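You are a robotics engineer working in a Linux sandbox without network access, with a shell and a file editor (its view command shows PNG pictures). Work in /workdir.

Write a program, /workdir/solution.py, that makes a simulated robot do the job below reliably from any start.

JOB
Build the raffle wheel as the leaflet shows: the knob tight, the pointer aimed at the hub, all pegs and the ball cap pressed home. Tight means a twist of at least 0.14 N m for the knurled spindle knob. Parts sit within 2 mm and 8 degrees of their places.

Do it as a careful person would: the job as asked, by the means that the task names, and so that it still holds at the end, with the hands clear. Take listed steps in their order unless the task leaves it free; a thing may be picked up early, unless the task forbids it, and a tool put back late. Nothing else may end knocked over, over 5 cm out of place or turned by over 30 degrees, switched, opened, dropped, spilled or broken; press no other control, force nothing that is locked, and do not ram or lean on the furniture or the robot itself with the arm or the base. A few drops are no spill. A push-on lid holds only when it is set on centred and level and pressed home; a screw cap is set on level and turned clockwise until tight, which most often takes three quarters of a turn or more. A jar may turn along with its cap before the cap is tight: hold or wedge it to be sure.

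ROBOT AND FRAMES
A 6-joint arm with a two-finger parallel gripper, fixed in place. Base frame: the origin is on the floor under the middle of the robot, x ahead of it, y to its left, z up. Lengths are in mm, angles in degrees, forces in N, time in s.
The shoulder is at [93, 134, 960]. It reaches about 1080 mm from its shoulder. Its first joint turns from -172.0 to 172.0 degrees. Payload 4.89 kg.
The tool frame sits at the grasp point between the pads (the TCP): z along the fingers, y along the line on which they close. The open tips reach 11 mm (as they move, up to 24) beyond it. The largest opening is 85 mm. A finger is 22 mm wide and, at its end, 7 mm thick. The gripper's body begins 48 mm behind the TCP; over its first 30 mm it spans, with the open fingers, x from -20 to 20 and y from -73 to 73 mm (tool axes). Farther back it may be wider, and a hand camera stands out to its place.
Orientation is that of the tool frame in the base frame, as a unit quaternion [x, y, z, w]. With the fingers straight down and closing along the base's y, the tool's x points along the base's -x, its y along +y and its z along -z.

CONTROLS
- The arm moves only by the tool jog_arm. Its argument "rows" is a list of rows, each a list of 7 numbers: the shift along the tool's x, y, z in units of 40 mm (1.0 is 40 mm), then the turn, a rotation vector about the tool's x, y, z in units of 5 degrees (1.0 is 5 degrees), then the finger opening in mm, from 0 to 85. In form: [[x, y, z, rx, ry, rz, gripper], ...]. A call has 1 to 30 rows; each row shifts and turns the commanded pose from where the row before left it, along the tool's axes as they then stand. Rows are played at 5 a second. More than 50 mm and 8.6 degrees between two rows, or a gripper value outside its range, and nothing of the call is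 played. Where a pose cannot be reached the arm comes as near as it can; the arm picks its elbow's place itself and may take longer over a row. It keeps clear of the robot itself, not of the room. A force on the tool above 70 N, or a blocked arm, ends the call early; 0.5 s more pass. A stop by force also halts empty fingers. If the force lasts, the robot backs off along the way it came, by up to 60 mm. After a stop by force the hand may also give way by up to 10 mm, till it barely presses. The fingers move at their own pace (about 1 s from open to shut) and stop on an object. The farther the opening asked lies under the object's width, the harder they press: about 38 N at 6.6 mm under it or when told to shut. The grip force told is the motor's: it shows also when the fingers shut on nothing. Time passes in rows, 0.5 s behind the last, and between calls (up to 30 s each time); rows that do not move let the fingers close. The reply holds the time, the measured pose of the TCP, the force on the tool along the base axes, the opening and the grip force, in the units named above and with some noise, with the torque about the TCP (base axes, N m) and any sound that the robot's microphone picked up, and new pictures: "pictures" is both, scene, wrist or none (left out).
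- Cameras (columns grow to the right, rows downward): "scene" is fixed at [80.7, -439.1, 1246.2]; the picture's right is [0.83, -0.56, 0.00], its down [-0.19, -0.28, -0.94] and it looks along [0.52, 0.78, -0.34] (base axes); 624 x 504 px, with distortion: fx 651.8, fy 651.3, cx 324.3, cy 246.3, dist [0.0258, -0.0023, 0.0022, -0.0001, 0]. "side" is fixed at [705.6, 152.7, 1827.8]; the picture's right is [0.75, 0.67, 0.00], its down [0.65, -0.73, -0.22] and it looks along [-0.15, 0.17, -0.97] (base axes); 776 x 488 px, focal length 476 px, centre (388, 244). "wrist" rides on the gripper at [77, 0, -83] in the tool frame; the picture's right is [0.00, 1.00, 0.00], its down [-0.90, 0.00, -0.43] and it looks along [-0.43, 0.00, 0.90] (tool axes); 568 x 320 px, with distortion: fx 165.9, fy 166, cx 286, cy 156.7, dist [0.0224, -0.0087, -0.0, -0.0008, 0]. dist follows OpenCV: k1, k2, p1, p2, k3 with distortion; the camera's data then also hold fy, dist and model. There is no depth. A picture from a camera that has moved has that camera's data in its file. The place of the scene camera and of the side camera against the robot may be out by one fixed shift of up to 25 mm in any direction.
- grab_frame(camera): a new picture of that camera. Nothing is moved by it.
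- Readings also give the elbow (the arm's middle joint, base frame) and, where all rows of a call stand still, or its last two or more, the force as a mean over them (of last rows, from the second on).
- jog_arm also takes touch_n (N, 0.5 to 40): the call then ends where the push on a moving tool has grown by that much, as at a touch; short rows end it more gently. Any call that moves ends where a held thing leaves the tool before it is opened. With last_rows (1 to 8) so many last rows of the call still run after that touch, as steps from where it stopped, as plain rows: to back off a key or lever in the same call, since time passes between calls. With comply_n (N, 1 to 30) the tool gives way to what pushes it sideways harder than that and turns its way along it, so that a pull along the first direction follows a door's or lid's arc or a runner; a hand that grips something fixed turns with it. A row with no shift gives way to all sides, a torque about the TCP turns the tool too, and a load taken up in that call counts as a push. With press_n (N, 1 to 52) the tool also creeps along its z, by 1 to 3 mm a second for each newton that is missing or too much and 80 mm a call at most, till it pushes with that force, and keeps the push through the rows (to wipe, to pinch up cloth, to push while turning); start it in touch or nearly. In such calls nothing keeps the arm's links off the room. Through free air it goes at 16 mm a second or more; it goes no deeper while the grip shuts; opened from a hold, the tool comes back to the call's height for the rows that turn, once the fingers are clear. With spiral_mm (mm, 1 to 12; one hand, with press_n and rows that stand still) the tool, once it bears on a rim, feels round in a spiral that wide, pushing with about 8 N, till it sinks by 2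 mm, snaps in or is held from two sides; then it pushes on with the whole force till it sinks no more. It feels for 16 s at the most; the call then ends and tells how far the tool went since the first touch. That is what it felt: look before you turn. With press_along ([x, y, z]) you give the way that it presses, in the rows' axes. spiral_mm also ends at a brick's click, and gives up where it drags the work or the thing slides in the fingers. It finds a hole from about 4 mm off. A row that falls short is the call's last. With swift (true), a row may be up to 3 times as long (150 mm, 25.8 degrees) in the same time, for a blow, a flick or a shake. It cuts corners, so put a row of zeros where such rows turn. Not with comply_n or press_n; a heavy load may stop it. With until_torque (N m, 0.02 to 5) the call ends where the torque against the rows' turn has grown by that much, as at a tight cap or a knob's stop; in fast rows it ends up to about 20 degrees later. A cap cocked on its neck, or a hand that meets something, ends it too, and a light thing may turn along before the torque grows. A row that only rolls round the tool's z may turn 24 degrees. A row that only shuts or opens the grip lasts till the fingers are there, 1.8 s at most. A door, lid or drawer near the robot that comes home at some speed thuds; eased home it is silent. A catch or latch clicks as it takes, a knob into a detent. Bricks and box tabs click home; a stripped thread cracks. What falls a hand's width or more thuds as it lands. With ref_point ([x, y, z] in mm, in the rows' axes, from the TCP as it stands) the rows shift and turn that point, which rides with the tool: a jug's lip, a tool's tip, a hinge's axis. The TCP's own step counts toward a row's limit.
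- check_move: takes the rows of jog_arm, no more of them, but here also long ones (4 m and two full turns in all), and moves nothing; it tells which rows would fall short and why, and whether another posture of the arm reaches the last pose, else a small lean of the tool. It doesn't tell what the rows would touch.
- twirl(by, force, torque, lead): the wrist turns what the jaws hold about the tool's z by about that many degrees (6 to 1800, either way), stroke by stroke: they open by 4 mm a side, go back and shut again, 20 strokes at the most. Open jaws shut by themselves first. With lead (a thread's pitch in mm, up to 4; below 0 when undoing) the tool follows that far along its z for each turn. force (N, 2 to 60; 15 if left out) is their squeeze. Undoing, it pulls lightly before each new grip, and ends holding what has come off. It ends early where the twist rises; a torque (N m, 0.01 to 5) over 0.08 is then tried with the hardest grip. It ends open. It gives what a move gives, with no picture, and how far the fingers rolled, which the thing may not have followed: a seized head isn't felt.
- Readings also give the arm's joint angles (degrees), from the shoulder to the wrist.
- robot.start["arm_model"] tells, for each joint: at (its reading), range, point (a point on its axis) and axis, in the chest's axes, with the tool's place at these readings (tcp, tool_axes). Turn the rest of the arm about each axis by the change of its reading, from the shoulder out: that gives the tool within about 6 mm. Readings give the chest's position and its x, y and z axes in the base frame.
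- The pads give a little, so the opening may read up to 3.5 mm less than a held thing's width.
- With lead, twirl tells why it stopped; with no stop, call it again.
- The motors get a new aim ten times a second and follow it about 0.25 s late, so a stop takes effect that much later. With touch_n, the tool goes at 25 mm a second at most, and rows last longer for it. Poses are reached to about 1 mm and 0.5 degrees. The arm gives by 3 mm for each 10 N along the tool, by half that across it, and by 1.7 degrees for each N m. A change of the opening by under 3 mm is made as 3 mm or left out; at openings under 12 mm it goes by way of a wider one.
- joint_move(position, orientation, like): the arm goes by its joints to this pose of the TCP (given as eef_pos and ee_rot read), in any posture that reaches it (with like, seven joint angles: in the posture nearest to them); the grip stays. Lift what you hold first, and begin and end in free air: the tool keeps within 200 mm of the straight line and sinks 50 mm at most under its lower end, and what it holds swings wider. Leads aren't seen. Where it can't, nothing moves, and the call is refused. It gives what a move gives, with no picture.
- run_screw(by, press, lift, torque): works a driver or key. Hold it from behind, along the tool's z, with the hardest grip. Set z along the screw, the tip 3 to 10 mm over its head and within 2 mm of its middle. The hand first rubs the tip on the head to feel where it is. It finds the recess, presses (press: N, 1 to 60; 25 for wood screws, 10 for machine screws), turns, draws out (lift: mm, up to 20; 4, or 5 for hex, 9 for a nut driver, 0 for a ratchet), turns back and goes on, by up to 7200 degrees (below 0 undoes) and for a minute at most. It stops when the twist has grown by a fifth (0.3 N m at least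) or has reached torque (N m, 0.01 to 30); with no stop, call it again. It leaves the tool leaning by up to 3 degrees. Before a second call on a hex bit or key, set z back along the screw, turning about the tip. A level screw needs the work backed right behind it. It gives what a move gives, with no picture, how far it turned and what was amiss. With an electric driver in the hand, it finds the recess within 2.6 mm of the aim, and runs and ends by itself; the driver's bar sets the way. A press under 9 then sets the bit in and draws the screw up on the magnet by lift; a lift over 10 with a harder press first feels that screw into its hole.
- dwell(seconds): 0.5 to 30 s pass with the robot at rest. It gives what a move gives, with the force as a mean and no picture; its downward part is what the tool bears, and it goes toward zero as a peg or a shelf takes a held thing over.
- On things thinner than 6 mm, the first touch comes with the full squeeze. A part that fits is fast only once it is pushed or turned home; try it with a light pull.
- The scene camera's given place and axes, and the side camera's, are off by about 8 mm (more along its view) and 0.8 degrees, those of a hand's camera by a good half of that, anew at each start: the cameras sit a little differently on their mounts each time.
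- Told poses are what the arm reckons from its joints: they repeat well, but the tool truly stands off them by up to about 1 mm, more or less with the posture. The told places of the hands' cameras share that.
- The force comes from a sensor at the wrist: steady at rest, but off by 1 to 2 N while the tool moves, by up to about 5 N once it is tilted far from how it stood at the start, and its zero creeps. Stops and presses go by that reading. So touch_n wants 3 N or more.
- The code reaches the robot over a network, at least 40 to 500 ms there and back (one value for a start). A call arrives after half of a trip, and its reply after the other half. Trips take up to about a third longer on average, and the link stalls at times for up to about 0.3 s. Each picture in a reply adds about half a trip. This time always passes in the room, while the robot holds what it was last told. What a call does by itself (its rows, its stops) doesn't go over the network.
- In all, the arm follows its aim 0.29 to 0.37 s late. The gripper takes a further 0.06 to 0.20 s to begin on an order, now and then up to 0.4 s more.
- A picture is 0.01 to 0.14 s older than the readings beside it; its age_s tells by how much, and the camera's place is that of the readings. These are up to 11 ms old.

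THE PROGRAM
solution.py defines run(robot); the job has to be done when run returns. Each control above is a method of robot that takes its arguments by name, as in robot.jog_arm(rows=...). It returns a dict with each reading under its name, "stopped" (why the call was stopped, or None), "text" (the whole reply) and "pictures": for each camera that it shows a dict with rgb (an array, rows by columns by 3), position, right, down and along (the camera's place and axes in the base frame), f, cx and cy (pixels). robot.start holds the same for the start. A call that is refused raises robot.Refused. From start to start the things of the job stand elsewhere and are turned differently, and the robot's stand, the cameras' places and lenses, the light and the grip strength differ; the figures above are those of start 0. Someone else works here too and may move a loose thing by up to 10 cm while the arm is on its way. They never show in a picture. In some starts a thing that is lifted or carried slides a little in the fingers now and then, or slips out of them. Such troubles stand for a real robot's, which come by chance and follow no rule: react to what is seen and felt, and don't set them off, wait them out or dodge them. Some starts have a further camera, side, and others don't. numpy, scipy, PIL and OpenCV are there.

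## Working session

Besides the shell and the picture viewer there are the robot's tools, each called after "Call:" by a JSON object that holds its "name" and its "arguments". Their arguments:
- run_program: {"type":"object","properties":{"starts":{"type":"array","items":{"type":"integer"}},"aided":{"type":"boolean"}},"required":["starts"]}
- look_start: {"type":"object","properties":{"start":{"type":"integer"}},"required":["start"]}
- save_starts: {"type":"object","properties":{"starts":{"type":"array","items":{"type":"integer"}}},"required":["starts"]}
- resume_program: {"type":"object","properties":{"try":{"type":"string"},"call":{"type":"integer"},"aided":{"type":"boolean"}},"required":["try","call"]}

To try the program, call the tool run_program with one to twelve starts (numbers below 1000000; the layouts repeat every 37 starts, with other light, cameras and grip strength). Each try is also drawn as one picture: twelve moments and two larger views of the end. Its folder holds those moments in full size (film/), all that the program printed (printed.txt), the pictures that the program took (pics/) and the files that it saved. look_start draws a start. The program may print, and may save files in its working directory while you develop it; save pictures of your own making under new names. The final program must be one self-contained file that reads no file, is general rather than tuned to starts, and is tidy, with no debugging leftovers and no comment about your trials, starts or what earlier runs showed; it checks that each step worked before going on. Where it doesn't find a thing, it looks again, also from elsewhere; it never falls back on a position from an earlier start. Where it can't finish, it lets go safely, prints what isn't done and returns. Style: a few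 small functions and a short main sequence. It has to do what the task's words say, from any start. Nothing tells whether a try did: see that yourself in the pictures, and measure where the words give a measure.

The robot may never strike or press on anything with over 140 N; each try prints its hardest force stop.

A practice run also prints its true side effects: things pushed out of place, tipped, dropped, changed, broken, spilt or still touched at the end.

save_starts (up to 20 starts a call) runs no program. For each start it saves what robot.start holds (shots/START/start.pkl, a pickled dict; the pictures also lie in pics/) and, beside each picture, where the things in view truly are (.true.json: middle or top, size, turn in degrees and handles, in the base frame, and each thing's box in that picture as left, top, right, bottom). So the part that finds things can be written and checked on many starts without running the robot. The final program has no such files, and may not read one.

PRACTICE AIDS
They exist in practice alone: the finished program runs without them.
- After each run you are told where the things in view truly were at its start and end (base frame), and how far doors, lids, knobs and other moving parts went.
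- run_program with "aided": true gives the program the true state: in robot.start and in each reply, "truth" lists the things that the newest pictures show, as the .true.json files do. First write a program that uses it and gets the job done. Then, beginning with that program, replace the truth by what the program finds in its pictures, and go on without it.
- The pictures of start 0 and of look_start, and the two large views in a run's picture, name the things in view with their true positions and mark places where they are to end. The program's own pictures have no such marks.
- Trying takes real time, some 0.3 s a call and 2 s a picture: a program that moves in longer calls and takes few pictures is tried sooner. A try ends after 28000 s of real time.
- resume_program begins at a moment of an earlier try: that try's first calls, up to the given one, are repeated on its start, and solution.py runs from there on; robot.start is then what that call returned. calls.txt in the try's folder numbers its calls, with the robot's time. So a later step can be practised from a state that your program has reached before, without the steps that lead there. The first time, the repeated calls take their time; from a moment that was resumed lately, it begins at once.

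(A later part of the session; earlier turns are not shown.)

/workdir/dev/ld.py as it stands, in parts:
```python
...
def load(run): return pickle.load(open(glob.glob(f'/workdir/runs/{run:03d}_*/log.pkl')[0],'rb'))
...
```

Call:
{"name": "run_program", "arguments": {"starts": [380,381,382,383,384,385,386,387,388,389,390,391]}}

```text
start 380: the program ran to its end; ended at 1296 s after 774 calls; force stops 0; side effects: none; picture: runs/042_start380/film.png
truly, at the start (base frame, mm): raffle wheel base middle [379.0, 485.0, 790.0], turned -1.0 degrees; brass thrust collar middle [598.0, 383.0, 755.0], turned -89.0 degrees; number wheel middle [69.0, 450.0, 766.0], turned -11.0 degrees; blue fibre washer middle [850.0, 572.0, 752.0], turned -2.0 degrees; green pillar middle [441.0, 325.0, 765.0], turned -151.0 degrees; brass pointer middle [721.0, 368.0, 755.0], turned 12.0 degrees; knurled spindle knob middle [795.0, 387.0, 760.0], turned -129.0 degrees; wheel peg middle [599.0, 473.0, 756.0], turned -158.0 degrees; wheel peg middle [568.0, 343.0, 756.0], turned 173.0 degrees; wheel peg middle [675.0, 424.0, 756.0], turned 147.0 degrees; wheel peg middle [719.0, 453.0, 756.0], turned -97.0 degrees; wheel peg middle [621.0, 555.0, 772.0], turned 0.0 degrees; wheel peg middle [667.0, 555.0, 772.0], turned 0.0 degrees; wheel peg middle [713.0, 555.0, 772.0], turned 0.0 degrees; wheel peg middle [841.0, 500.0, 756.0], turned 170.0 degrees; wheel peg middle [621.0, 601.0, 772.0], turned 0.0 degrees
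truly, at the end (base frame, mm): raffle wheel base middle [379.0, 485.0, 790.0], turned -1.0 degrees; brass thrust collar middle [354.0, 485.0, 776.0], turned -49.0 degrees; number wheel middle [354.0, 486.0, 797.0], turned -29.0 degrees; blue fibre washer middle [354.0, 486.0, 815.0], turned -44.0 degrees; green pillar middle [504.0, 484.0, 786.0], turned 179.0 degrees; brass pointer middle [492.0, 484.0, 806.0], turned -1.0 degrees; knurled spindle knob middle [354.0, 485.0, 829.0], turned -108.0 degrees; wheel peg middle [326.0, 580.0, 801.0], turned 152.0 degrees; wheel peg middle [259.0, 509.0, 801.0], turned -179.0 degrees; wheel peg middle [286.0, 415.0, 801.0], turned 137.0 degrees; wheel peg middle [425.0, 418.0, 801.0], turned -52.0 degrees; wheel peg middle [421.0, 557.0, 801.0], turned 2.0 degrees; wheel peg middle [449.0, 463.0, 801.0], turned -29.0 degrees; wheel peg middle [260.0, 458.0, 801.0], turned 31.0 degrees; wheel peg middle [283.0, 553.0, 801.0], turned 164.0 degrees; wheel peg middle [448.0, 514.0, 801.0], turned -14.0 degrees
Setback: the pictures of the wheel do not agree
The raffle wheel is built.

start 381: the program ran to its end; ended at 1354 s after 891 calls; force stops 0; side effects: none; picture: runs/042_start381/film.png
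truly, at the start (base frame, mm): raffle wheel base middle [506.0, 435.0, 790.0], turned -1.0 degrees; brass thrust collar middle [615.0, 242.0, 755.0], turned 4.0 degrees; number wheel middle [163.0, 407.0, 766.0], turned -58.0 degrees; blue fibre washer middle [554.0, 257.0, 752.0], turned -66.0 degrees; green pillar middle [697.0, 408.0, 765.0], turned 15.0 degrees; brass pointer middle [868.0, 389.0, 755.0], turned 122.0 degrees; knurled spindle knob middle [855.0, 246.0, 760.0], turned -61.0 degrees; wheel peg middle [765.0, 374.0, 756.0], turned 174.0 degrees; wheel peg middle [767.0, 459.0, 772.0], turned 0.0 degrees; wheel peg middle [794.0, 300.0, 756.0], turned -2.0 degrees; wheel peg middle [996.0, 385.0, 756.0], turned -34.0 degrees; wheel peg middle [721.0, 505.0, 772.0], turned 0.0 degrees; wheel peg middle [767.0, 505.0, 772.0], turned 0.0 degrees; wheel peg middle [813.0, 505.0, 772.0], turned 0.0 degrees; wheel peg middle [954.0, 485.0, 756.0], turned 42.0 degrees; wheel peg middle [721.0, 551.0, 772.0], turned 0.0 degrees
truly, at the end (base frame, mm): raffle wheel base middle [506.0, 435.0, 790.0], turned -1.0 degrees; brass thrust collar middle [481.0, 435.0, 776.0], turned 35.0 degrees; number wheel middle [481.0, 435.0, 797.0], turned -92.0 degrees; blue fibre washer middle [481.0, 435.0, 815.0], turned 100.0 degrees; green pillar middle [630.0, 432.0, 786.0], turned -1.0 degrees; brass pointer middle [620.0, 432.0, 806.0], turned -1.0 degrees; knurled spindle knob middle [481.0, 435.0, 829.0], turned -40.0 degrees; wheel peg middle [452.0, 342.0, 801.0], turned 178.0 degrees; wheel peg middle [388.0, 465.0, 801.0], turned 58.0 degrees; wheel peg middle [385.0, 414.0, 800.0], turned -65.0 degrees; wheel peg middle [574.0, 406.0, 801.0], turned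 -33.0 degrees; wheel peg middle [547.0, 363.0, 801.0], turned 11.0 degrees; wheel peg middle [415.0, 507.0, 801.0], turned 58.0 degrees; wheel peg middle [460.0, 531.0, 801.0], turned 43.0 degrees; wheel peg middle [502.0, 340.0, 801.0], turned -33.0 degrees; wheel peg middle [553.0, 501.0, 801.0], turned -1.0 degrees
The raffle wheel is built.

start 382: the program ran to its end; ended at 1710 s after 849 calls; force stops 0; side effects: none; picture: runs/042_start382/film.png
truly, at the start (base frame, mm): raffle wheel base middle [450.0, 490.0, 790.0], turned 0.0 degrees; brass thrust collar middle [696.0, 315.0, 755.0], turned -49.0 degrees; number wheel middle [86.0, 451.0, 766.0], turned 4.0 degrees; blue fibre washer middle [878.0, 427.0, 752.0], turned -122.0 degrees; green pillar middle [481.0, 302.0, 765.0], turned 23.0 degrees; brass pointer middle [730.0, 425.0, 755.0], turned 32.0 degrees; knurled spindle knob middle [841.0, 319.0, 760.0], turned -108.0 degrees; wheel peg middle [648.0, 453.0, 756.0], turned 119.0 degrees; wheel peg middle [653.0, 392.0, 756.0], turned 19.0 degrees; wheel peg middle [763.0, 509.0, 772.0], turned 0.0 degrees; wheel peg middle [790.0, 427.0, 756.0], turned -180.0 degrees; wheel peg middle [631.0, 518.0, 756.0], turned -101.0 degrees; wheel peg middle [717.0, 555.0, 772.0], turned 0.0 degrees; wheel peg middle [763.0, 555.0, 772.0], turned 0.0 degrees; wheel peg middle [902.0, 511.0, 756.0], turned 170.0 degrees; wheel peg middle [632.0, 586.0, 756.0], turned 162.0 degrees
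truly, at the end (base frame, mm): raffle wheel base middle [450.0, 490.0, 790.0], turned 0.0 degrees; brass thrust collar middle [425.0, 490.0, 776.0], turned -32.0 degrees; number wheel middle [425.0, 490.0, 797.0], turned -3.0 degrees; blue fibre washer middle [425.0, 490.0, 815.0], turned -137.0 degrees; green pillar middle [575.0, 490.0, 786.0], turned 90.0 degrees; brass pointer middle [563.0, 490.0, 806.0], turned 0.0 degrees; knurled spindle knob middle [425.0, 490.0, 829.0], turned -64.0 degrees; wheel peg middle [498.0, 556.0, 801.0], turned 129.0 degrees; wheel peg middle [518.0, 460.0, 800.0], turned -48.0 degrees; wheel peg middle [521.0, 510.0, 801.0], turned -32.0 degrees; wheel peg middle [455.0, 583.0, 801.0], turned 159.0 degrees; wheel peg middle [329.0, 469.0, 801.0], turned -137.0 degrees; wheel peg middle [404.0, 586.0, 801.0], turned -18.0 degrees; wheel peg middle [445.0, 394.0, 801.0], turned -18.0 degrees; wheel peg middle [332.0, 520.0, 801.0], turned -64.0 degrees; wheel peg middle [352.0, 424.0, 801.0], turned -46.0 degrees
Setback: the collar is not where it was
The raffle wheel is built.

start 383: the program ran to its end; ended at 1990 s after 1138 calls; force stops 0; side effects: none; picture: runs/042_start383/film.png
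truly, at the start (base frame, mm): raffle wheel base middle [453.0, 432.0, 790.0], turned -1.0 degrees; brass thrust collar middle [720.0, 303.0, 755.0], turned 0.0 degrees; number wheel middle [100.0, 429.0, 766.0], turned 3.0 degrees; blue fibre washer middle [524.0, 249.0, 752.0], turned -33.0 degrees; green pillar middle [676.0, 253.0, 765.0], turned 135.0 degrees; brass pointer middle [716.0, 364.0, 755.0], turned 20.0 degrees; knurled spindle knob middle [840.0, 275.0, 760.0], turned -83.0 degrees; wheel peg middle [688.0, 421.0, 756.0], turned -77.0 degrees; wheel peg middle [787.0, 410.0, 756.0], turned -178.0 degrees; wheel peg middle [763.0, 459.0, 772.0], turned 0.0 degrees; wheel peg middle [865.0, 467.0, 756.0], turned -91.0 degrees; wheel peg middle [641.0, 518.0, 756.0], turned 62.0 degrees; wheel peg middle [717.0, 505.0, 772.0], turned 0.0 degrees; wheel peg middle [763.0, 505.0, 772.0], turned 0.0 degrees; wheel peg middle [809.0, 505.0, 772.0], turned 0.0 degrees; wheel peg middle [671.0, 551.0, 772.0], turned 0.0 degrees
truly, at the end (base frame, mm): raffle wheel base middle [453.0, 432.0, 790.0], turned -1.0 degrees; brass thrust collar middle [428.0, 433.0, 776.0], turned 49.0 degrees; number wheel middle [428.0, 433.0, 797.0], turned -2.0 degrees; blue fibre washer middle [428.0, 433.0, 815.0], turned -22.0 degrees; green pillar middle [578.0, 430.0, 786.0], turned 179.0 degrees; brass pointer middle [566.0, 430.0, 806.0], turned -1.0 degrees; knurled spindle knob middle [428.0, 432.0, 829.0], turned -70.0 degrees; wheel peg middle [522.0, 405.0, 800.0], turned 180.0 degrees; wheel peg middle [495.0, 362.0, 801.0], turned -91.0 degrees; wheel peg middle [333.0, 410.0, 801.0], turned -1.0 degrees; wheel peg middle [400.0, 339.0, 801.0], turned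 -33.0 degrees; wheel peg middle [451.0, 337.0, 801.0], turned -16.0 degrees; wheel peg middle [456.0, 527.0, 801.0], turned -17.0 degrees; wheel peg middle [334.0, 461.0, 801.0], turned -1.0 degrees; wheel peg middle [523.0, 456.0, 801.0], turned -32.0 degrees; wheel peg middle [405.0, 528.0, 801.0], turned -2.0 degrees
Setback: the pictures of the wheel do not agree
Setback: stopped in row 15: the held thing left the tool; the commanded pose is now the measured one
Setback: there was no room to grip the peg
Setback: there was no room to grip the peg
Setback: there was no room to grip the peg
Setback: there was no room to grip the peg
Setback: the pointer did not come along
The raffle wheel is built.

start 384: the program ran to its end; ended at 1550 s after 966 calls; force stops 0; side effects: none; picture: runs/042_start384/film.png
truly, at the start (base frame, mm): raffle wheel base middle [400.0, 440.0, 790.0], turned 0.0 degrees; brass thrust collar middle [622.0, 257.0, 755.0], turned -150.0 degrees; number wheel middle [84.0, 383.0, 766.0], turned 15.0 degrees; blue fibre washer middle [882.0, 522.0, 752.0], turned 10.0 degrees; green pillar middle [552.0, 265.0, 765.0], turned -140.0 degrees; brass pointer middle [770.0, 361.0, 755.0], turned 10.0 degrees; knurled spindle knob middle [662.0, 349.0, 760.0], turned -131.0 degrees; wheel peg middle [592.0, 406.0, 756.0], turned 166.0 degrees; wheel peg middle [670.0, 407.0, 756.0], turned -165.0 degrees; wheel peg middle [713.0, 459.0, 772.0], turned 0.0 degrees; wheel peg middle [852.0, 442.0, 756.0], turned -180.0 degrees; wheel peg middle [621.0, 505.0, 772.0], turned 0.0 degrees; wheel peg middle [667.0, 505.0, 772.0], turned 0.0 degrees; wheel peg middle [713.0, 505.0, 772.0], turned 0.0 degrees; wheel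 peg middle [805.0, 439.0, 756.0], turned -58.0 degrees; wheel peg middle [621.0, 551.0, 772.0], turned 0.0 degrees
truly, at the end (base frame, mm): raffle wheel base middle [400.0, 438.0, 790.0], turned 0.0 degrees; brass thrust collar middle [375.0, 439.0, 776.0], turned -120.0 degrees; number wheel middle [375.0, 439.0, 797.0], turned -1.0 degrees; blue fibre washer middle [375.0, 439.0, 815.0], turned 63.0 degrees; green pillar middle [525.0, 437.0, 786.0], turned -90.0 degrees; brass pointer middle [513.0, 438.0, 806.0], turned -1.0 degrees; knurled spindle knob middle [375.0, 439.0, 829.0], turned -130.0 degrees; wheel peg middle [307.0, 509.0, 800.0], turned 149.0 degrees; wheel peg middle [281.0, 466.0, 801.0], turned 166.0 degrees; wheel peg middle [445.0, 507.0, 801.0], turned -1.0 degrees; wheel peg middle [280.0, 415.0, 801.0], turned 106.0 degrees; wheel peg middle [304.0, 371.0, 801.0], turned -15.0 degrees; wheel peg middle [348.0, 345.0, 801.0], turned -31.0 degrees; wheel peg middle [399.0, 344.0, 801.0], turned 29.0 degrees; wheel peg middle [402.0, 533.0, 801.0], turned 135.0 degrees; wheel peg middle [470.0, 463.0, 801.0], turned -17.0 degrees
The raffle wheel is built.

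start 385: the program ran to its end; ended at 1474 s after 767 calls; force stops 0; side effects: none; picture: runs/042_start385/film.png
truly, at the start (base frame, mm): raffle wheel base middle [458.0, 439.0, 790.0], turned -43.0 degrees; brass thrust collar middle [708.0, 1.0, 755.0], turned 145.0 degrees; number wheel middle [204.0, 652.0, 766.0], turned -132.0 degrees; blue fibre washer middle [406.0, 218.0, 752.0], turned 9.0 degrees; green pillar middle [696.0, 69.0, 765.0], turned -62.0 degrees; brass pointer middle [647.0, 159.0, 755.0], turned -45.0 degrees; knurled spindle knob middle [604.0, 118.0, 760.0], turned -82.0 degrees; wheel peg middle [595.0, 212.0, 756.0], turned 155.0 degrees; wheel peg middle [690.0, 242.0, 772.0], turned -45.0 degrees; wheel peg middle [681.0, 189.0, 756.0], turned 153.0 degrees; wheel peg middle [629.0, 71.0, 756.0], turned 50.0 degrees; wheel peg middle [566.0, 276.0, 756.0], turned 100.0 degrees; wheel peg middle [723.0, 274.0, 772.0], turned -45.0 degrees; wheel peg middle [755.0, 242.0, 772.0], turned -45.0 degrees; wheel peg middle [836.0, 169.0, 756.0], turned 94.0 degrees; wheel peg middle [690.0, 362.0, 756.0], turned -77.0 degrees
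truly, at the end (base frame, mm): raffle wheel base middle [457.0, 439.0, 790.0], turned -43.0 degrees; brass thrust collar middle [439.0, 457.0, 776.0], turned 162.0 degrees; number wheel middle [439.0, 456.0, 797.0], turned 166.0 degrees; blue fibre washer middle [439.0, 456.0, 815.0], turned 1.0 degrees; green pillar middle [548.0, 354.0, 786.0], turned -43.0 degrees; brass pointer middle [540.0, 362.0, 806.0], turned -43.0 degrees; knurled spindle knob middle [439.0, 456.0, 829.0], turned 7.0 degrees; wheel peg middle [353.0, 503.0, 802.0], turned 167.0 degrees; wheel peg middle [525.0, 410.0, 801.0], turned -28.0 degrees; wheel peg middle [486.0, 542.0, 801.0], turned 136.0 degrees; wheel peg middle [537.0, 459.0, 801.0], turned 104.0 degrees; wheel peg middle [341.0, 454.0, 801.0], turned 107.0 degrees; wheel peg middle [490.0, 373.0, 801.0], turned -14.0 degrees; wheel peg middle [437.0, 554.0, 801.0], turned -58.0 degrees; wheel peg middle [388.0, 540.0, 801.0], turned -178.0 degrees; wheel peg middle [523.0, 508.0, 801.0], turned -74.0 degrees
The raffle wheel is built.

start 386: the program ran to its end; ended at 1365 s after 710 calls; force stops 0; side effects: none; picture: runs/042_start386/film.png
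truly, at the start (base frame, mm): raffle wheel base middle [559.0, 205.0, 790.0], turned -45.0 degrees; brass thrust collar middle [539.0, -26.0, 755.0], turned -112.0 degrees; number wheel middle [292.0, 416.0, 766.0], turned -35.0 degrees; blue fibre washer middle [680.0, -173.0, 752.0], turned 25.0 degrees; green pillar middle [869.0, -103.0, 765.0], turned 129.0 degrees; brass pointer middle [720.0, -73.0, 755.0], turned -42.0 degrees; knurled spindle knob middle [633.0, -94.0, 760.0], turned -153.0 degrees; wheel peg middle [610.0, -9.0, 756.0], turned -3.0 degrees; wheel peg middle [704.0, 5.0, 756.0], turned -21.0 degrees; wheel peg middle [793.0, -3.0, 772.0], turned -45.0 degrees; wheel peg middle [749.0, -114.0, 756.0], turned -135.0 degrees; wheel peg middle [761.0, 95.0, 772.0], turned -45.0 degrees; wheel peg middle [793.0, 62.0, 772.0], turned -45.0 degrees; wheel peg middle [826.0, 30.0, 772.0], turned -45.0 degrees; wheel peg middle [816.0, -166.0, 756.0], turned 87.0 degrees; wheel peg middle [793.0, 127.0, 772.0], turned -45.0 degrees
truly, at the end (base frame, mm): raffle wheel base middle [558.0, 205.0, 790.0], turned -45.0 degrees; brass thrust collar middle [541.0, 223.0, 776.0], turned -116.0 degrees; number wheel middle [541.0, 223.0, 797.0], turned -74.0 degrees; blue fibre washer middle [541.0, 223.0, 815.0], turned 61.0 degrees; green pillar middle [647.0, 117.0, 786.0], turned 135.0 degrees; brass pointer middle [638.0, 125.0, 806.0], turned -45.0 degrees; knurled spindle knob middle [541.0, 223.0, 829.0], turned -178.0 degrees; wheel peg middle [443.0, 221.0, 801.0], turned 137.0 degrees; wheel peg middle [493.0, 137.0, 801.0], turned -90.0 degrees; wheel peg middle [490.0, 307.0, 801.0], turned -26.0 degrees; wheel peg middle [625.0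, 274.0, 801.0], turned -74.0 degrees; wheel peg middle [543.0, 125.0, 801.0], turned -74.0 degrees; wheel peg middle [639.0, 225.0, 801.0], turned -44.0 degrees; wheel peg middle [626.0, 176.0, 801.0], turned -43.0 degrees; wheel peg middle [539.0, 321.0, 801.0], turned 120.0 degrees; wheel peg middle [591.0, 139.0, 801.0], turned -58.0 degrees
The raffle wheel is built.

start 387: the program ran to its end; ended at 1132 s after 691 calls; force stops 0; side effects: none; picture: runs/042_start387/film.png
truly, at the start (base frame, mm): raffle wheel base middle [563.0, 179.0, 790.0], turned -49.0 degrees; brass thrust collar middle [772.0, -199.0, 755.0], turned -74.0 degrees; number wheel middle [267.0, 413.0, 766.0], turned -39.0 degrees; blue fibre washer middle [541.0, -79.0, 752.0], turned -150.0 degrees; green pillar middle [809.0, -245.0, 765.0], turned -9.0 degrees; brass pointer middle [736.0, -131.0, 755.0], turned 27.0 degrees; knurled spindle knob middle [666.0, -48.0, 760.0], turned 166.0 degrees; wheel peg middle [691.0, -2.0, 756.0], turned -44.0 degrees; wheel peg middle [761.0, 30.0, 772.0], turned -45.0 degrees; wheel peg middle [739.0, -19.0, 756.0], turned -130.0 degrees; wheel peg middle [795.0, -72.0, 756.0], turned 26.0 degrees; wheel peg middle [761.0, 95.0, 772.0], turned -45.0 degrees; wheel peg middle [793.0, 62.0, 772.0], turned -45.0 degrees; wheel peg middle [826.0, 30.0, 772.0], turned -45.0 degrees; wheel peg middle [888.0, -57.0, 756.0], turned -86.0 degrees; wheel peg middle [793.0, 127.0, 772.0], turned -45.0 degrees
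truly, at the end (base frame, mm): raffle wheel base middle [562.0, 179.0, 790.0], turned -49.0 degrees; brass thrust collar middle [546.0, 199.0, 776.0], turned -34.0 degrees; number wheel middle [546.0, 199.0, 797.0], turned -79.0 degrees; blue fibre washer middle [546.0, 198.0, 815.0], turned -139.0 degrees; green pillar middle [644.0, 85.0, 786.0], turned 41.0 degrees; brass pointer middle [637.0, 94.0, 806.0], turned -49.0 degrees; knurled spindle knob middle [546.0, 198.0, 829.0], turned -165.0 degrees; wheel peg middle [628.0, 144.0, 801.0], turned -47.0 degrees; wheel peg middle [601.0, 280.0, 801.0], turned -33.0 degrees; wheel peg middle [590.0, 111.0, 801.0], turned -94.0 degrees; wheel peg middle [465.0, 253.0, 801.0], turned 102.0 degrees; wheel peg middle [492.0, 117.0, 801.0], turned -4.0 degrees; wheel peg middle [644.0, 192.0, 801.0], turned -3.0 degrees; wheel peg middle [634.0, 242.0, 801.0], turned -19.0 degrees; wheel peg middle [540.0, 101.0, 802.0], turned -64.0 degrees; wheel peg middle [459.0, 155.0, 801.0], turned -20.0 degrees
The raffle wheel is built.

start 388: the program ran to its end; ended at 1247 s after 690 calls; force stops 0; side effects: none; picture: runs/042_start388/film.png
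truly, at the start (base frame, mm): raffle wheel base middle [391.0, 471.0, 790.0], turned 0.0 degrees; brass thrust collar middle [472.0, 307.0, 755.0], turned -6.0 degrees; number wheel middle [2.0, 450.0, 766.0], turned -59.0 degrees; blue fibre washer middle [881.0, 473.0, 752.0], turned 91.0 degrees; green pillar middle [590.0, 370.0, 765.0], turned 64.0 degrees; brass pointer middle [752.0, 397.0, 755.0], turned 180.0 degrees; knurled spindle knob middle [691.0, 337.0, 760.0], turned 64.0 degrees; wheel peg middle [621.0, 509.0, 772.0], turned 0.0 degrees; wheel peg middle [586.0, 319.0, 756.0], turned -176.0 degrees; wheel peg middle [674.0, 434.0, 756.0], turned -104.0 degrees; wheel peg middle [797.0, 457.0, 756.0], turned 112.0 degrees; wheel peg middle [582.0, 553.0, 756.0], turned 23.0 degrees; wheel peg middle [667.0, 555.0, 772.0], turned 0.0 degrees; wheel peg middle [713.0, 555.0, 772.0], turned 0.0 degrees; wheel peg middle [759.0, 555.0, 772.0], turned 0.0 degrees; wheel peg middle [590.0, 588.0, 756.0], turned -94.0 degrees
truly, at the end (base frame, mm): raffle wheel base middle [390.0, 472.0, 790.0], turned -1.0 degrees; brass thrust collar middle [365.0, 472.0, 776.0], turned 29.0 degrees; number wheel middle [366.0, 472.0, 797.0], turned -91.0 degrees; blue fibre washer middle [366.0, 472.0, 815.0], turned 103.0 degrees; green pillar middle [515.0, 470.0, 786.0], turned 90.0 degrees; brass pointer middle [504.0, 471.0, 806.0], turned 0.0 degrees; knurled spindle knob middle [365.0, 472.0, 829.0], turned 81.0 degrees; wheel peg middle [393.0, 566.0, 801.0], turned 29.0 degrees; wheel peg middle [460.0, 445.0, 802.0], turned 149.0 degrees; wheel peg middle [434.0, 401.0, 801.0], turned -77.0 degrees; wheel peg middle [271.0, 448.0, 801.0], turned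 178.0 degrees; wheel peg middle [295.0, 404.0, 801.0], turned 132.0 degrees; wheel peg middle [390.0, 377.0, 801.0], turned 29.0 degrees; wheel peg middle [272.0, 499.0, 801.0], turned 30.0 degrees; wheel peg middle [461.0, 496.0, 801.0], turned 29.0 degrees; wheel peg middle [339.0, 377.0, 801.0], turned -55.0 degrees
The raffle wheel is built.

start 389: the program ran to its end; ended at 1444 s after 782 calls; force stops 0; side effects: none; picture: runs/042_start389/film.png
truly, at the start (base frame, mm): raffle wheel base middle [450.0, 440.0, 790.0], turned 0.0 degrees; brass thrust collar middle [890.0, 475.0, 755.0], turned 166.0 degrees; number wheel middle [88.0, 383.0, 766.0], turned 58.0 degrees; blue fibre washer middle [899.0, 272.0, 752.0], turned -42.0 degrees; green pillar middle [511.0, 279.0, 765.0], turned -144.0 degrees; brass pointer middle [666.0, 286.0, 755.0], turned 4.0 degrees; knurled spindle knob middle [841.0, 318.0, 760.0], turned -90.0 degrees; wheel peg middle [656.0, 414.0, 756.0], turned 145.0 degrees; wheel peg middle [717.0, 459.0, 772.0], turned 0.0 degrees; wheel peg middle [654.0, 359.0, 756.0], turned 60.0 degrees; wheel peg middle [805.0, 393.0, 756.0], turned -125.0 degrees; wheel peg middle [630.0, 517.0, 756.0], turned 66.0 degrees; wheel peg middle [717.0, 505.0, 772.0], turned 0.0 degrees; wheel peg middle [763.0, 505.0, 772.0], turned 0.0 degrees; wheel peg middle [842.0, 488.0, 756.0], turned -97.0 degrees; wheel peg middle [671.0, 551.0, 772.0], turned 0.0 degrees
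truly, at the end (base frame, mm): raffle wheel base middle [450.0, 440.0, 790.0], turned 0.0 degrees; brass thrust collar middle [425.0, 439.0, 776.0], turned 118.0 degrees; number wheel middle [425.0, 440.0, 797.0], turned 55.0 degrees; blue fibre washer middle [425.0, 440.0, 815.0], turned -111.0 degrees; green pillar middle [575.0, 440.0, 786.0], turned 179.0 degrees; brass pointer middle [563.0, 440.0, 806.0], turned 0.0 degrees; knurled spindle knob middle [425.0, 440.0, 829.0], turned -63.0 degrees; wheel peg middle [443.0, 343.0, 800.0], turned 115.0 degrees; wheel peg middle [521.0, 457.0, 801.0], turned -19.0 degrees; wheel peg middle [458.0, 532.0, 800.0], turned -23.0 degrees; wheel peg middle [517.0, 407.0, 801.0], turned -21.0 degrees; wheel peg middle [329.0, 422.0, 801.0], turned 161.0 degrees; wheel peg middle [407.0, 536.0, 801.0], turned 55.0 degrees; wheel peg middle [500.0, 503.0, 801.0], turned 56.0 degrees; wheel peg middle [488.0, 365.0, 800.0], turned -95.0 degrees; wheel peg middle [350.0, 376.0, 801.0], turned 41.0 degrees
The raffle wheel is built.

start 390: the program ran to its end; ended at 1701 s after 945 calls; force stops 0; side effects: none; picture: runs/042_start390/film.png
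truly, at the start (base frame, mm): raffle wheel base middle [367.0, 430.0, 790.0], turned -4.0 degrees; brass thrust collar middle [368.0, 242.0, 755.0], turned 179.0 degrees; number wheel middle [12.0, 417.0, 766.0], turned 85.0 degrees; blue fibre washer middle [818.0, 446.0, 752.0], turned 101.0 degrees; green pillar middle [647.0, 269.0, 765.0], turned -92.0 degrees; brass pointer middle [671.0, 349.0, 755.0], turned 72.0 degrees; knurled spindle knob middle [595.0, 342.0, 760.0], turned 19.0 degrees; wheel peg middle [571.0, 459.0, 772.0], turned 0.0 degrees; wheel peg middle [617.0, 459.0, 772.0], turned 0.0 degrees; wheel peg middle [693.0, 288.0, 756.0], turned 7.0 degrees; wheel peg middle [766.0, 399.0, 756.0], turned 132.0 degrees; wheel peg middle [571.0, 505.0, 772.0], turned 0.0 degrees; wheel peg middle [617.0, 505.0, 772.0], turned 0.0 degrees; wheel peg middle [663.0, 505.0, 772.0], turned 0.0 degrees; wheel peg middle [709.0, 505.0, 772.0], turned 0.0 degrees; wheel peg middle [571.0, 551.0, 772.0], turned 0.0 degrees
truly, at the end (base frame, mm): raffle wheel base middle [366.0, 430.0, 790.0], turned -4.0 degrees; brass thrust collar middle [342.0, 431.0, 776.0], turned -170.0 degrees; number wheel middle [341.0, 432.0, 797.0], turned 24.0 degrees; blue fibre washer middle [341.0, 432.0, 815.0], turned 81.0 degrees; green pillar middle [491.0, 421.0, 786.0], turned -3.0 degrees; brass pointer middle [479.0, 423.0, 806.0], turned -4.0 degrees; knurled spindle knob middle [341.0, 431.0, 829.0], turned 30.0 degrees; wheel peg middle [250.0, 466.0, 802.0], turned -5.0 degrees; wheel peg middle [245.0, 416.0, 801.0], turned 54.0 degrees; wheel peg middle [403.0, 356.0, 801.0], turned -74.0 degrees; wheel peg middle [326.0, 528.0, 801.0], turned 145.0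 degrees; wheel peg middle [376.0, 523.0, 801.0], turned -6.0 degrees; wheel peg middle [357.0, 335.0, 801.0], turned -21.0 degrees; wheel peg middle [433.0, 397.0, 801.0], turned -36.0 degrees; wheel peg middle [417.0, 494.0, 801.0], turned 40.0 degrees; wheel peg middle [266.0, 370.0, 801.0], turned -20.0 degrees
Setback: the collar is not where it was
The raffle wheel is built.

start 391: the program ran to its end; ended at 3650 s after 1901 calls; force stops 0; side effects: none; picture: runs/042_start391/film.png
truly, at the start (base frame, mm): raffle wheel base middle [832.0, 26.0, 790.0], turned -132.0 degrees; brass thrust collar middle [550.0, -16.0, 755.0], turned 137.0 degrees; number wheel middle [1058.0, 264.0, 766.0], turned -19.0 degrees; blue fibre washer middle [688.0, 123.0, 752.0], turned 75.0 degrees; green pillar middle [620.0, -143.0, 765.0], turned -48.0 degrees; brass pointer middle [554.0, -110.0, 755.0], turned -163.0 degrees; knurled spindle knob middle [442.0, -257.0, 760.0], turned 91.0 degrees; wheel peg middle [699.0, -163.0, 772.0], turned -135.0 degrees; wheel peg middle [666.0, -195.0, 772.0], turned -135.0 degrees; wheel peg middle [634.0, -228.0, 772.0], turned -135.0 degrees; wheel peg middle [601.0, -260.0, 772.0], turned -135.0 degrees; wheel peg middle [669.0, -103.0, 756.0], turned -167.0 degrees; wheel peg middle [699.0, -228.0, 772.0], turned -135.0 degrees; wheel peg middle [666.0, -260.0, 772.0], turned -135.0 degrees; wheel peg middle [548.0, -313.0, 756.0], turned -2.0 degrees; wheel peg middle [764.0, -228.0, 772.0], turned -135.0 degrees
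truly, at the end (base frame, mm): raffle wheel base middle [912.0, 3.0, 790.0], turned -133.0 degrees; brass thrust collar middle [929.0, 22.0, 776.0], turned 141.0 degrees; number wheel middle [929.0, 21.0, 797.0], turned 11.0 degrees; blue fibre washer middle [929.0, 21.0, 815.0], turned 54.0 degrees; green pillar middle [620.0, -143.0, 765.0], turned -48.0 degrees; brass pointer middle [554.0, -110.0, 755.0], turned -163.0 degrees; knurled spindle knob middle [929.0, 21.0, 829.0], turned 116.0 degrees; wheel peg middle [831.0, 28.0, 801.0], turned -109.0 degrees; wheel peg middle [923.0, -76.0, 801.0], turned -94.0 degrees; wheel peg middle [1011.0, -33.0, 801.0], turned -50.0 degrees; wheel peg middle [875.0, -60.0, 801.0], turned -52.0 degrees; wheel peg middle [973.0, -66.0, 801.0], turned -95.0 degrees; wheel peg middle [935.0, 119.0, 801.0], turned -78.0 degrees; wheel peg middle [983.0, 103.0, 801.0], turned -63.0 degrees; wheel peg middle [1063.0, -91.0, 756.0], turned 137.0 degrees; wheel peg middle [841.0, -22.0, 801.0], turned -139.0 degrees
Setback: the base is not where it was
Setback: the peg did not snap home
Setback: the peg is not in the fingers
Setback: the peg is not in the fingers
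Setback: there was no room to grip the peg
Setback: there was no room to grip the peg
Setback: there was no room to grip the peg
Setback: there was no room to grip the peg
Setback: there was no room to grip the peg
Setback: there was no room to grip the peg
Setback: there was no room to grip the peg
Setback: there was no room to grip the peg
Not done: peg, pillar, pointer, cap
```

View /workdir/runs/042_start391/film.png

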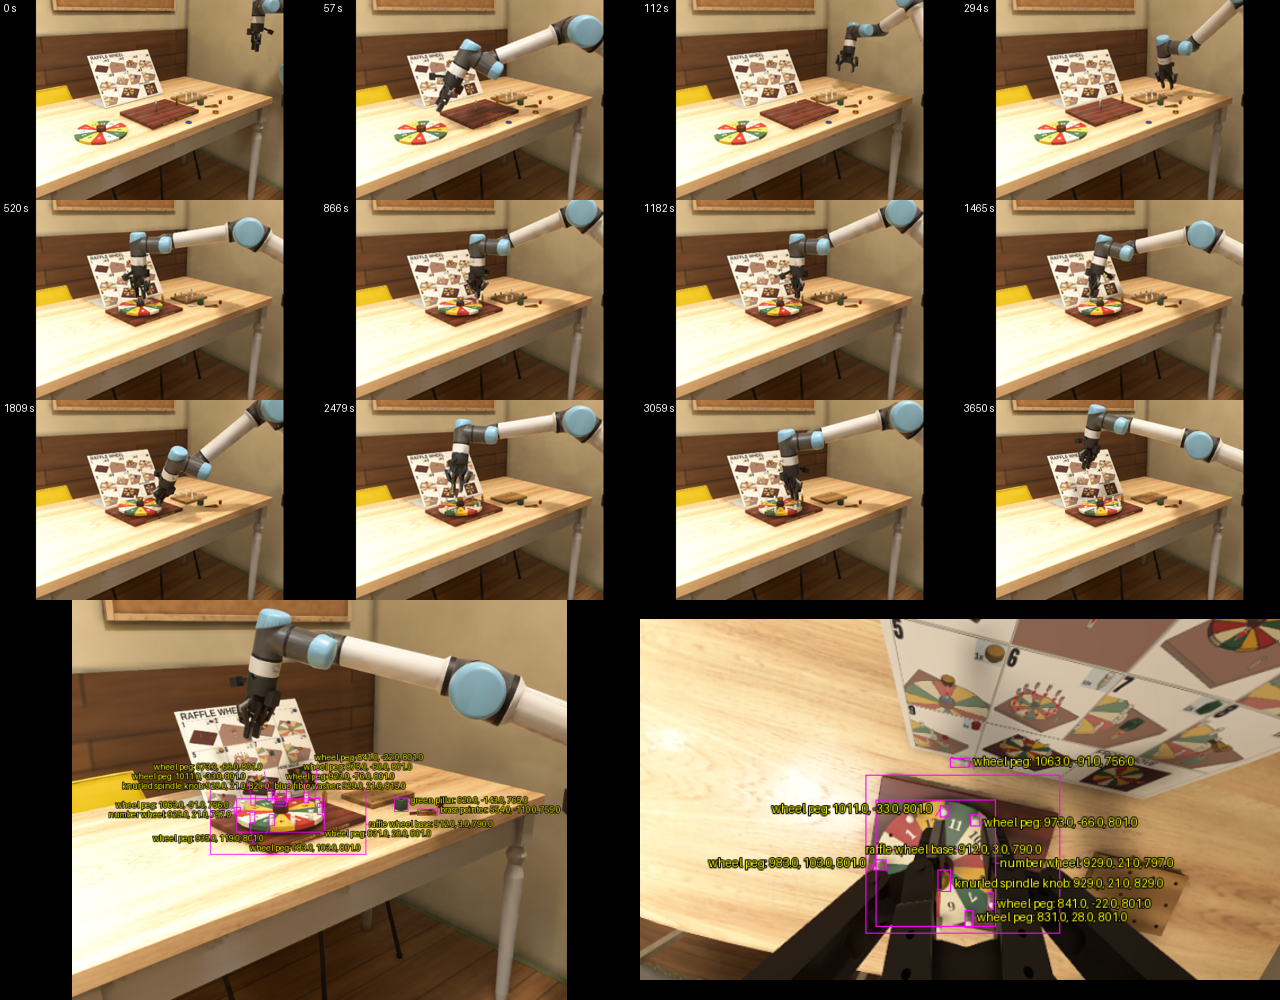

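```bash
cd /workdir; cat dev/ends.py; python dev/ends.py 42 && echo ok; ls runs/042_start391/film; ls runs | grep -E "start(21|58|95|132|169|206|243|280|317|354)$"
```

```text
"ends.py RUN: the built wheel, enlarged, in the film's last moment"
import sys,glob,cv2,numpy as np
run=int(sys.argv[1]); ims=[]
for d in sorted(glob.glob(f'/workdir/runs/{run:03d}_*')):
    a=cv2.imread(sorted(glob.glob(d+'/film/*.png'))[-1]); b=cv2.imread(sorted(glob.glob(d+'/film/*.png'))[0]); f=a.astype(np.float32)+8
    B,G,R=f[...,0],f[...,1],f[...,2]
    red=((R>3*G)&(R>80)).astype(np.float32); new=np.abs(cv2.blur(f,(5,5))-cv2.blur(b.astype(np.float32)+8,(5,5))).sum(2)>30
    m=cv2.GaussianBlur(red*new,(0,0),30); y,x=np.unravel_index(m.argmax(),m.shape)
    im=cv2.getRectSubPix(a,(220,120),(float(x),float(y))); im=cv2.resize(im,None,fx=2.6,fy=2.6,interpolation=cv2.INTER_CUBIC)
    im=(255*(im/255)**.75).astype(np.uint8); cv2.putText(im,d[-3:],(5,25),0,.9,(0,255,0),2); ims.append(im)
while len(ims)%3: ims.append(0*ims[0])
cv2.imwrite('/tmp/a.png',np.vstack([np.hstack(ims[k:k+3]) for k in range(0,len(ims),3)]))
ok
00_0s.png
01_57s.png
02_112s.png
03_294s.png
04_520s.png
05_866s.png
06_1182s.png
07_1465s.png
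08_1809s.png
09_2479s.png
10_3059s.png
11_3650s.png
011_start21
012_start58
023_start206
033_start317
034_start317
037_start354
```

View /tmp/a.png

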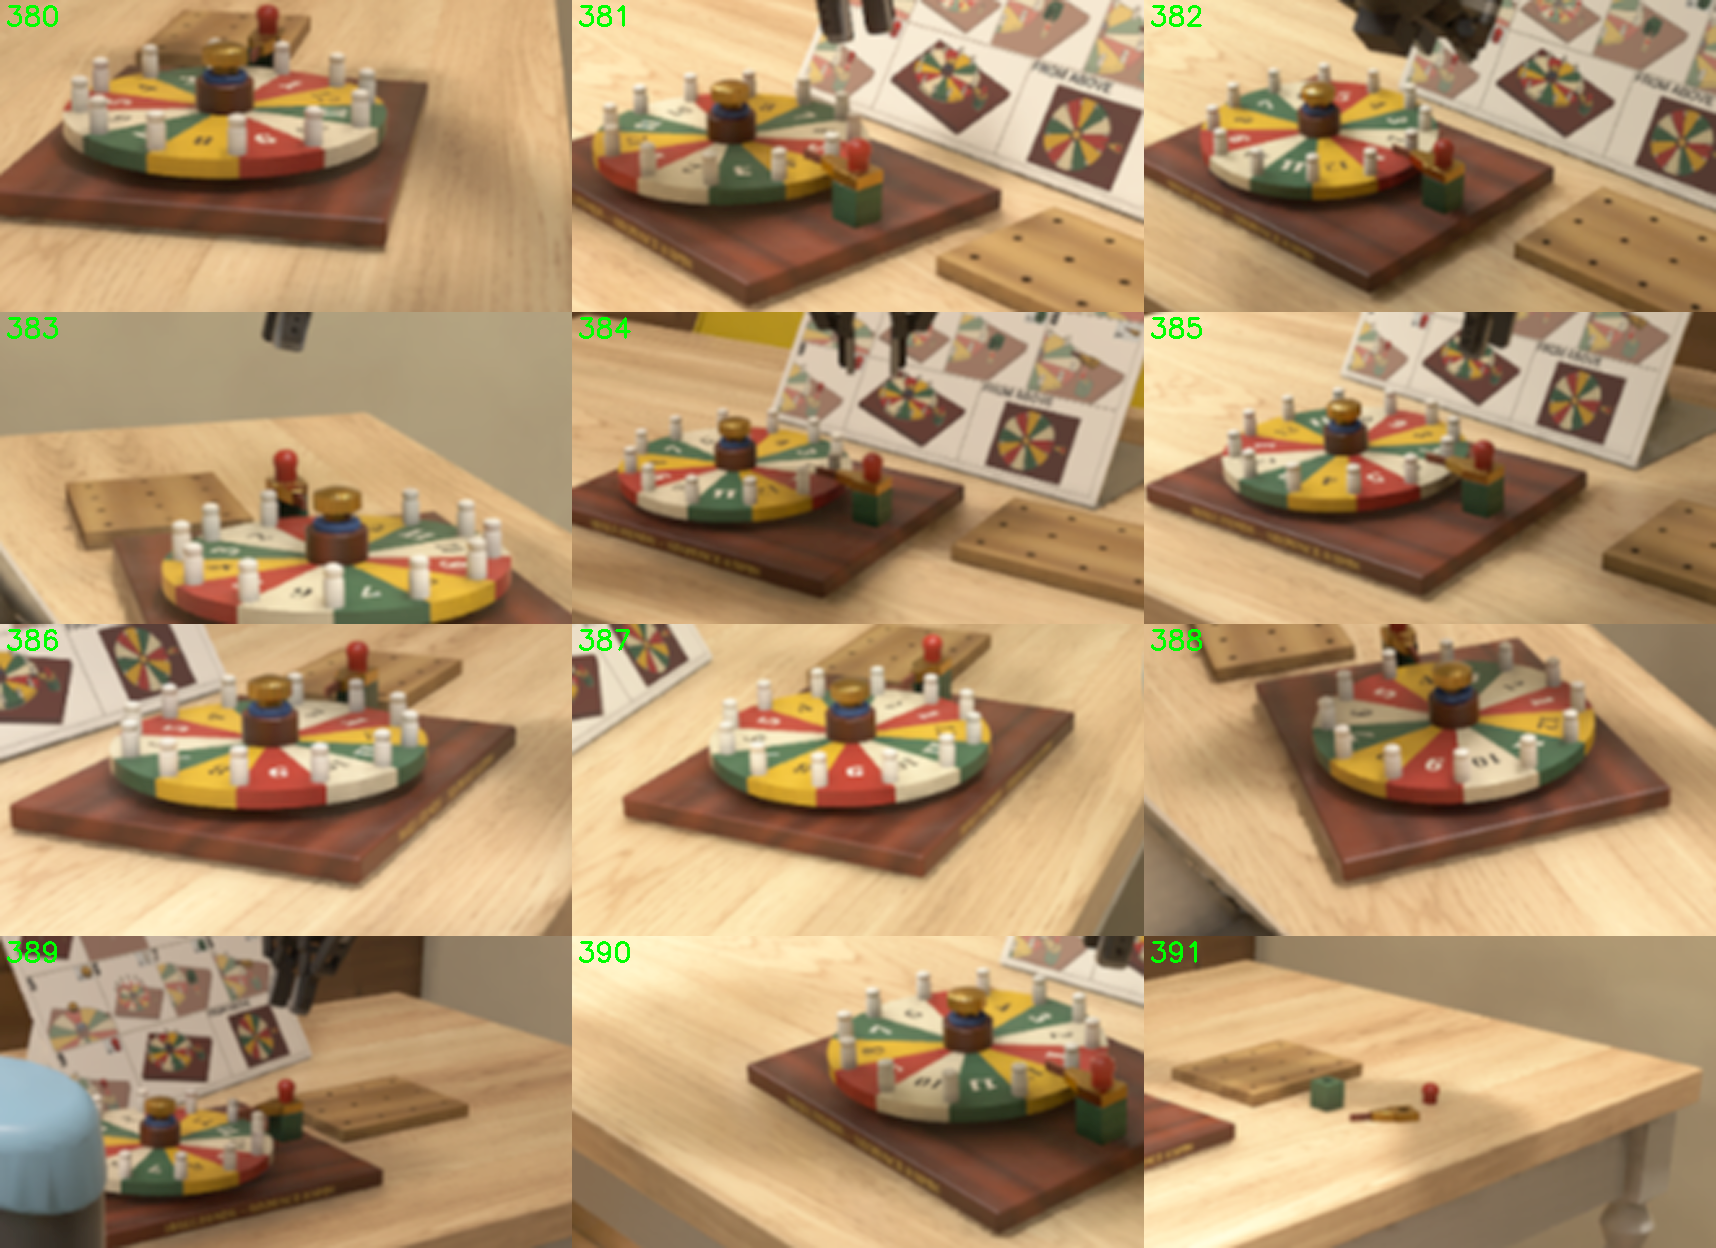

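```bash
cd /workdir; python - <<'E'
import json,glob,os
d='/workdir/runs/042_start391'
calls=[l.split() for l in open(d+'/calls.txt')]
g=[c for c in calls if c[3]=='grab_frame']
fs=sorted(glob.glob(d+'/pics/*_wrist.json'),key=lambda f:int(os.path.basename(f).split('_')[0]))[1:]
prev=0; print(len(g),len(fs))
for c,f in zip(g,fs):
    n=int(c[0]); j=json.load(open(f))
    if 1000<float(c[1])<2300 and (n-prev>3):
        print(n-prev,c[:2],os.path.basename(f)[:-11],[round(x) for x in j['position']],[round(x,1) for x in j['along']])
    prev=n
E
```

```text
557 557
5 ['521', '1016.2'] 568 [857, -16, 957] [0.0, 0.1, -1.0]
10 ['536', '1032.8'] 583 [855, -18, 950] [0.0, 0.1, -1.0]
10 ['551', '1049.7'] 598 [856, -19, 949] [0.0, 0.1, -1.0]
10 ['566', '1066.6'] 614 [856, -18, 948] [0.0, 0.1, -1.0]
10 ['581', '1083.5'] 629 [855, -21, 950] [0.0, 0.1, -1.0]
11 ['597', '1101.6'] 645 [857, -19, 947] [0.0, 0.1, -1.0]
10 ['612', '1118.4'] 660 [854, -21, 948] [0.0, 0.1, -1.0]
11 ['628', '1136.7'] 677 [855, -20, 949] [0.0, 0.1, -1.0]
39 ['672', '1191.5'] 722 [860, -22, 1010] [0.1, 0.1, -1.0]
7 ['681', '1208.6'] 731 [617, -426, 1156] [0.1, 0.2, -1.0]
11 ['739', '1350.2'] 791 [688, 255, 852] [-0.0, -0.9, -0.3]
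5 ['746', '1360.0'] 798 [691, 253, 794] [-0.0, -0.9, -0.3]
46 ['797', '1430.3'] 850 [994, -73, 1010] [0.0, -0.1, -1.0]
34 ['833', '1479.3'] 887 [1000, -66, 1010] [0.1, -0.1, -1.0]
20 ['855', '1513.9'] 909 [999, -66, 1010] [0.0, -0.1, -1.0]
7 ['864', '1529.2'] 918 [581, -474, 1155] [0.1, 0.2, -1.0]
5 ['950', '1756.2'] 1007 [704, -180, 922] [0.0, -0.1, -1.0]
11 ['966', '1775.8'] 1023 [844, 14, 947] [0.1, -0.1, -1.0]
11 ['982', '1794.2'] 1039 [843, 14, 947] [0.1, -0.1, -1.0]
11 ['998', '1812.3'] 1056 [845, 12, 946] [0.0, -0.1, -1.0]
11 ['1014', '1830.2'] 1072 [844, 14, 947] [0.1, -0.1, -1.0]
19 ['1038', '1876.0'] 1096 [768, -246, 976] [0.0, -0.1, -1.0]
5 ['1045', '1885.8'] 1103 [768, -245, 923] [0.0, -0.1, -1.0]
17 ['1067', '1929.3'] 1126 [690, -244, 974] [-0.0, -0.1, -1.0]
5 ['1074', '1939.1'] 1133 [689, -243, 923] [-0.0, -0.1, -1.0]
19 ['1098', '1983.6'] 1157 [717, -274, 974] [-0.0, -0.1, -1.0]
5 ['1105', '1993.5'] 1164 [718, -274, 923] [-0.1, -0.1, -1.0]
17 ['1127', '2035.7'] 1187 [656, -341, 974] [-0.0, -0.1, -1.0]
5 ['1134', '2045.3'] 1194 [658, -341, 922] [-0.0, -0.1, -1.0]
18 ['1157', '2089.6'] 1217 [587, -273, 974] [-0.0, -0.1, -1.0]
5 ['1164', '2099.3'] 1224 [588, -274, 922] [-0.0, -0.0, -1.0]
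12 ['1181', '2120.3'] 1242 [869, -78, 948] [-0.0, -0.1, -1.0]
11 ['1197', '2138.7'] 1258 [870, -78, 948] [-0.0, -0.1, -1.0]
24 ['1226', '2184.6'] 1287 [653, -208, 976] [-0.1, -0.1, -1.0]
5 ['1233', '2194.3'] 1294 [654, -210, 922] [-0.1, -0.0, -1.0]
18 ['1256', '2233.9'] 1318 [620, -241, 975] [-0.1, -0.1, -1.0]
5 ['1263', '2243.6'] 1325 [622, -241, 922] [-0.1, -0.1, -1.0]
11 ['1279', '2263.4'] 1341 [1022, -49, 948] [0.1, -0.1, -1.0]
12 ['1296', '2282.7'] 1358 [1020, -49, 947] [0.1, -0.1, -1.0]
```

```bash
cd /workdir; python - <<'E'
import json,glob,os,cv2,numpy as np
d='/workdir/runs/042_start391'
calls=[l.split() for l in open(d+'/calls.txt')]
g=[c for c in calls if c[3]=='grab_frame']
fs=sorted(glob.glob(d+'/pics/*_wrist.json'),key=lambda f:int(os.path.basename(f).split('_')[0]))[1:]
prev=0; ims=[]
for c,f in zip(g,fs):
    n=int(c[0]); j=json.load(open(f))
    if 2240<float(c[1])<2520 or 1355<float(c[1])<1520 or 1130<float(c[1])<1200:
        print(n-prev,c[:2],os.path.basename(f)[:-11],[round(x) for x in j['position']],[round(x,1) for x in j['along']])
    if n in (672,751,797,799,833,835,855,857):
        im=cv2.imread(f[:-4]+'png'); cv2.putText(im,f'{n} {c[1]}',(5,20),0,.6,(0,255,0),2); ims.append(im)
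    prev=n
while len(ims)%3: ims.append(0*ims[0])
cv2.imwrite('/tmp/a.png',np.vstack([np.hstack(ims[k:k+3]) for k in range(0,len(ims),3)]))
E
```

```text
11 ['628', '1136.7'] 677 [855, -20, 949] [0.0, 0.1, -1.0]
2 ['630', '1139.7'] 679 [815, -19, 997] [0.0, 0.1, -1.0]
3 ['633', '1142.9'] 682 [856, -20, 953] [0.0, 0.1, -1.0]
39 ['672', '1191.5'] 722 [860, -22, 1010] [0.1, 0.1, -1.0]
2 ['674', '1194.0'] 724 [857, -24, 965] [0.1, 0.1, -1.0]
5 ['746', '1360.0'] 798 [691, 253, 794] [-0.0, -0.9, -0.3]
2 ['748', '1365.3'] 800 [922, -90, 993] [0.3, 0.1, -0.9]
3 ['751', '1369.5'] 803 [967, -66, 952] [0.3, 0.1, -0.9]
46 ['797', '1430.3'] 850 [994, -73, 1010] [0.0, -0.1, -1.0]
2 ['799', '1432.8'] 852 [997, -68, 965] [0.0, -0.1, -1.0]
34 ['833', '1479.3'] 887 [1000, -66, 1010] [0.1, -0.1, -1.0]
2 ['835', '1481.8'] 889 [1004, -64, 965] [0.1, -0.1, -1.0]
20 ['855', '1513.9'] 909 [999, -66, 1010] [0.0, -0.1, -1.0]
2 ['857', '1516.4'] 911 [1000, -70, 965] [0.0, -0.1, -1.0]
5 ['1263', '2243.6'] 1325 [622, -241, 922] [-0.1, -0.1, -1.0]
2 ['1265', '2248.3'] 1327 [1003, -31, 998] [0.1, -0.1, -1.0]
3 ['1268', '2251.6'] 1330 [1022, -47, 953] [0.1, -0.1, -1.0]
11 ['1279', '2263.4'] 1341 [1022, -49, 948] [0.1, -0.1, -1.0]
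2 ['1281', '2266.5'] 1343 [1002, -27, 997] [0.1, -0.1, -1.0]
3 ['1284', '2269.8'] 1346 [1021, -48, 953] [0.1, -0.1, -1.0]
12 ['1296', '2282.7'] 1358 [1020, -49, 947] [0.1, -0.1, -1.0]
2 ['1298', '2285.6'] 1360 [1002, -27, 996] [0.0, -0.1, -1.0]
3 ['1301', '2288.8'] 1363 [1021, -48, 954] [0.1, -0.1, -1.0]
19 ['1320', '2322.0'] 1382 [657, -277, 974] [-0.0, -0.1, -1.0]
2 ['1322', '2324.5'] 1384 [657, -276, 931] [-0.0, -0.1, -1.0]
5 ['1327', '2332.0'] 1389 [656, -276, 922] [-0.0, -0.1, -1.0]
2 ['1329', '2337.2'] 1391 [974, 108, 998] [0.1, -0.1, -1.0]
3 ['1332', '2340.3'] 1394 [995, 89, 952] [0.1, -0.1, -1.0]
12 ['1344', '2353.5'] 1407 [996, 89, 946] [0.0, -0.1, -1.0]
2 ['1346', '2356.5'] 1409 [974, 108, 996] [0.0, -0.1, -1.0]
3 ['1349', '2359.8'] 1412 [994, 89, 952] [0.1, -0.1, -1.0]
18 ['1367', '2391.0'] 1430 [698, -312, 972] [0.0, -0.1, -1.0]
2 ['1369', '2393.3'] 1432 [698, -310, 932] [0.0, -0.1, -1.0]
5 ['1374', '2400.7'] 1437 [699, -310, 922] [0.0, -0.1, -1.0]
2 ['1376', '2405.7'] 1439 [1021, 23, 999] [0.1, -0.0, -1.0]
3 ['1379', '2408.9'] 1442 [1041, 4, 952] [0.1, -0.0, -1.0]
20 ['1399', '2443.3'] 1462 [613, 430, 1159] [-0.2, 0.2, -1.0]
2 ['1401', '2445.5'] 1464 [692, 306, 1157] [-0.1, 0.2, -1.0]
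2 ['1403', '2447.5'] 1466 [744, 165, 1155] [-0.1, 0.2, -1.0]
2 ['1405', '2449.7'] 1468 [761, 18, 1157] [-0.0, 0.2, -1.0]
2 ['1407', '2451.8'] 1470 [750, -130, 1157] [0.0, 0.2, -1.0]
2 ['1409', '2453.9'] 1472 [708, -273, 1156] [0.1, 0.2, -1.0]
2 ['1411', '2455.9'] 1474 [635, -404, 1157] [0.1, 0.2, -1.0]
2 ['1413', '2458.0'] 1476 [538, -516, 1156] [0.2, 0.2, -1.0]
2 ['1415', '2463.4'] 1478 [908, 6, 1009] [-0.1, 0.1, -1.0]
2 ['1417', '2469.2'] 1480 [849, 67, 991] [0.4, -0.4, -0.8]
2 ['1419', '2473.6'] 1482 [869, -167, 994] [0.1, 0.5, -0.9]
2 ['1421', '2478.8'] 1485 [934, 180, 1021] [-0.0, -0.1, -1.0]
2 ['1423', '2482.8'] 1487 [766, -133, 1019] [-0.0, -0.1, -1.0]
2 ['1425', '2485.8'] 1489 [945, -193, 1020] [-0.1, -0.1, -1.0]
2 ['1427', '2489.3'] 1491 [544, -326, 986] [-0.1, -0.1, -1.0]
2 ['1429', '2491.4'] 1493 [702, -400, 988] [-0.1, -0.1, -1.0]
2 ['1431', '2494.7'] 1495 [826, -277, 990] [-0.1, -0.1, -1.0]
2 ['1433', '2496.8'] 1497 [747, -120, 988] [0.0, -0.1, -1.0]
2 ['1435', '2499.8'] 1499 [577, -151, 987] [0.0, -0.1, -1.0]
```

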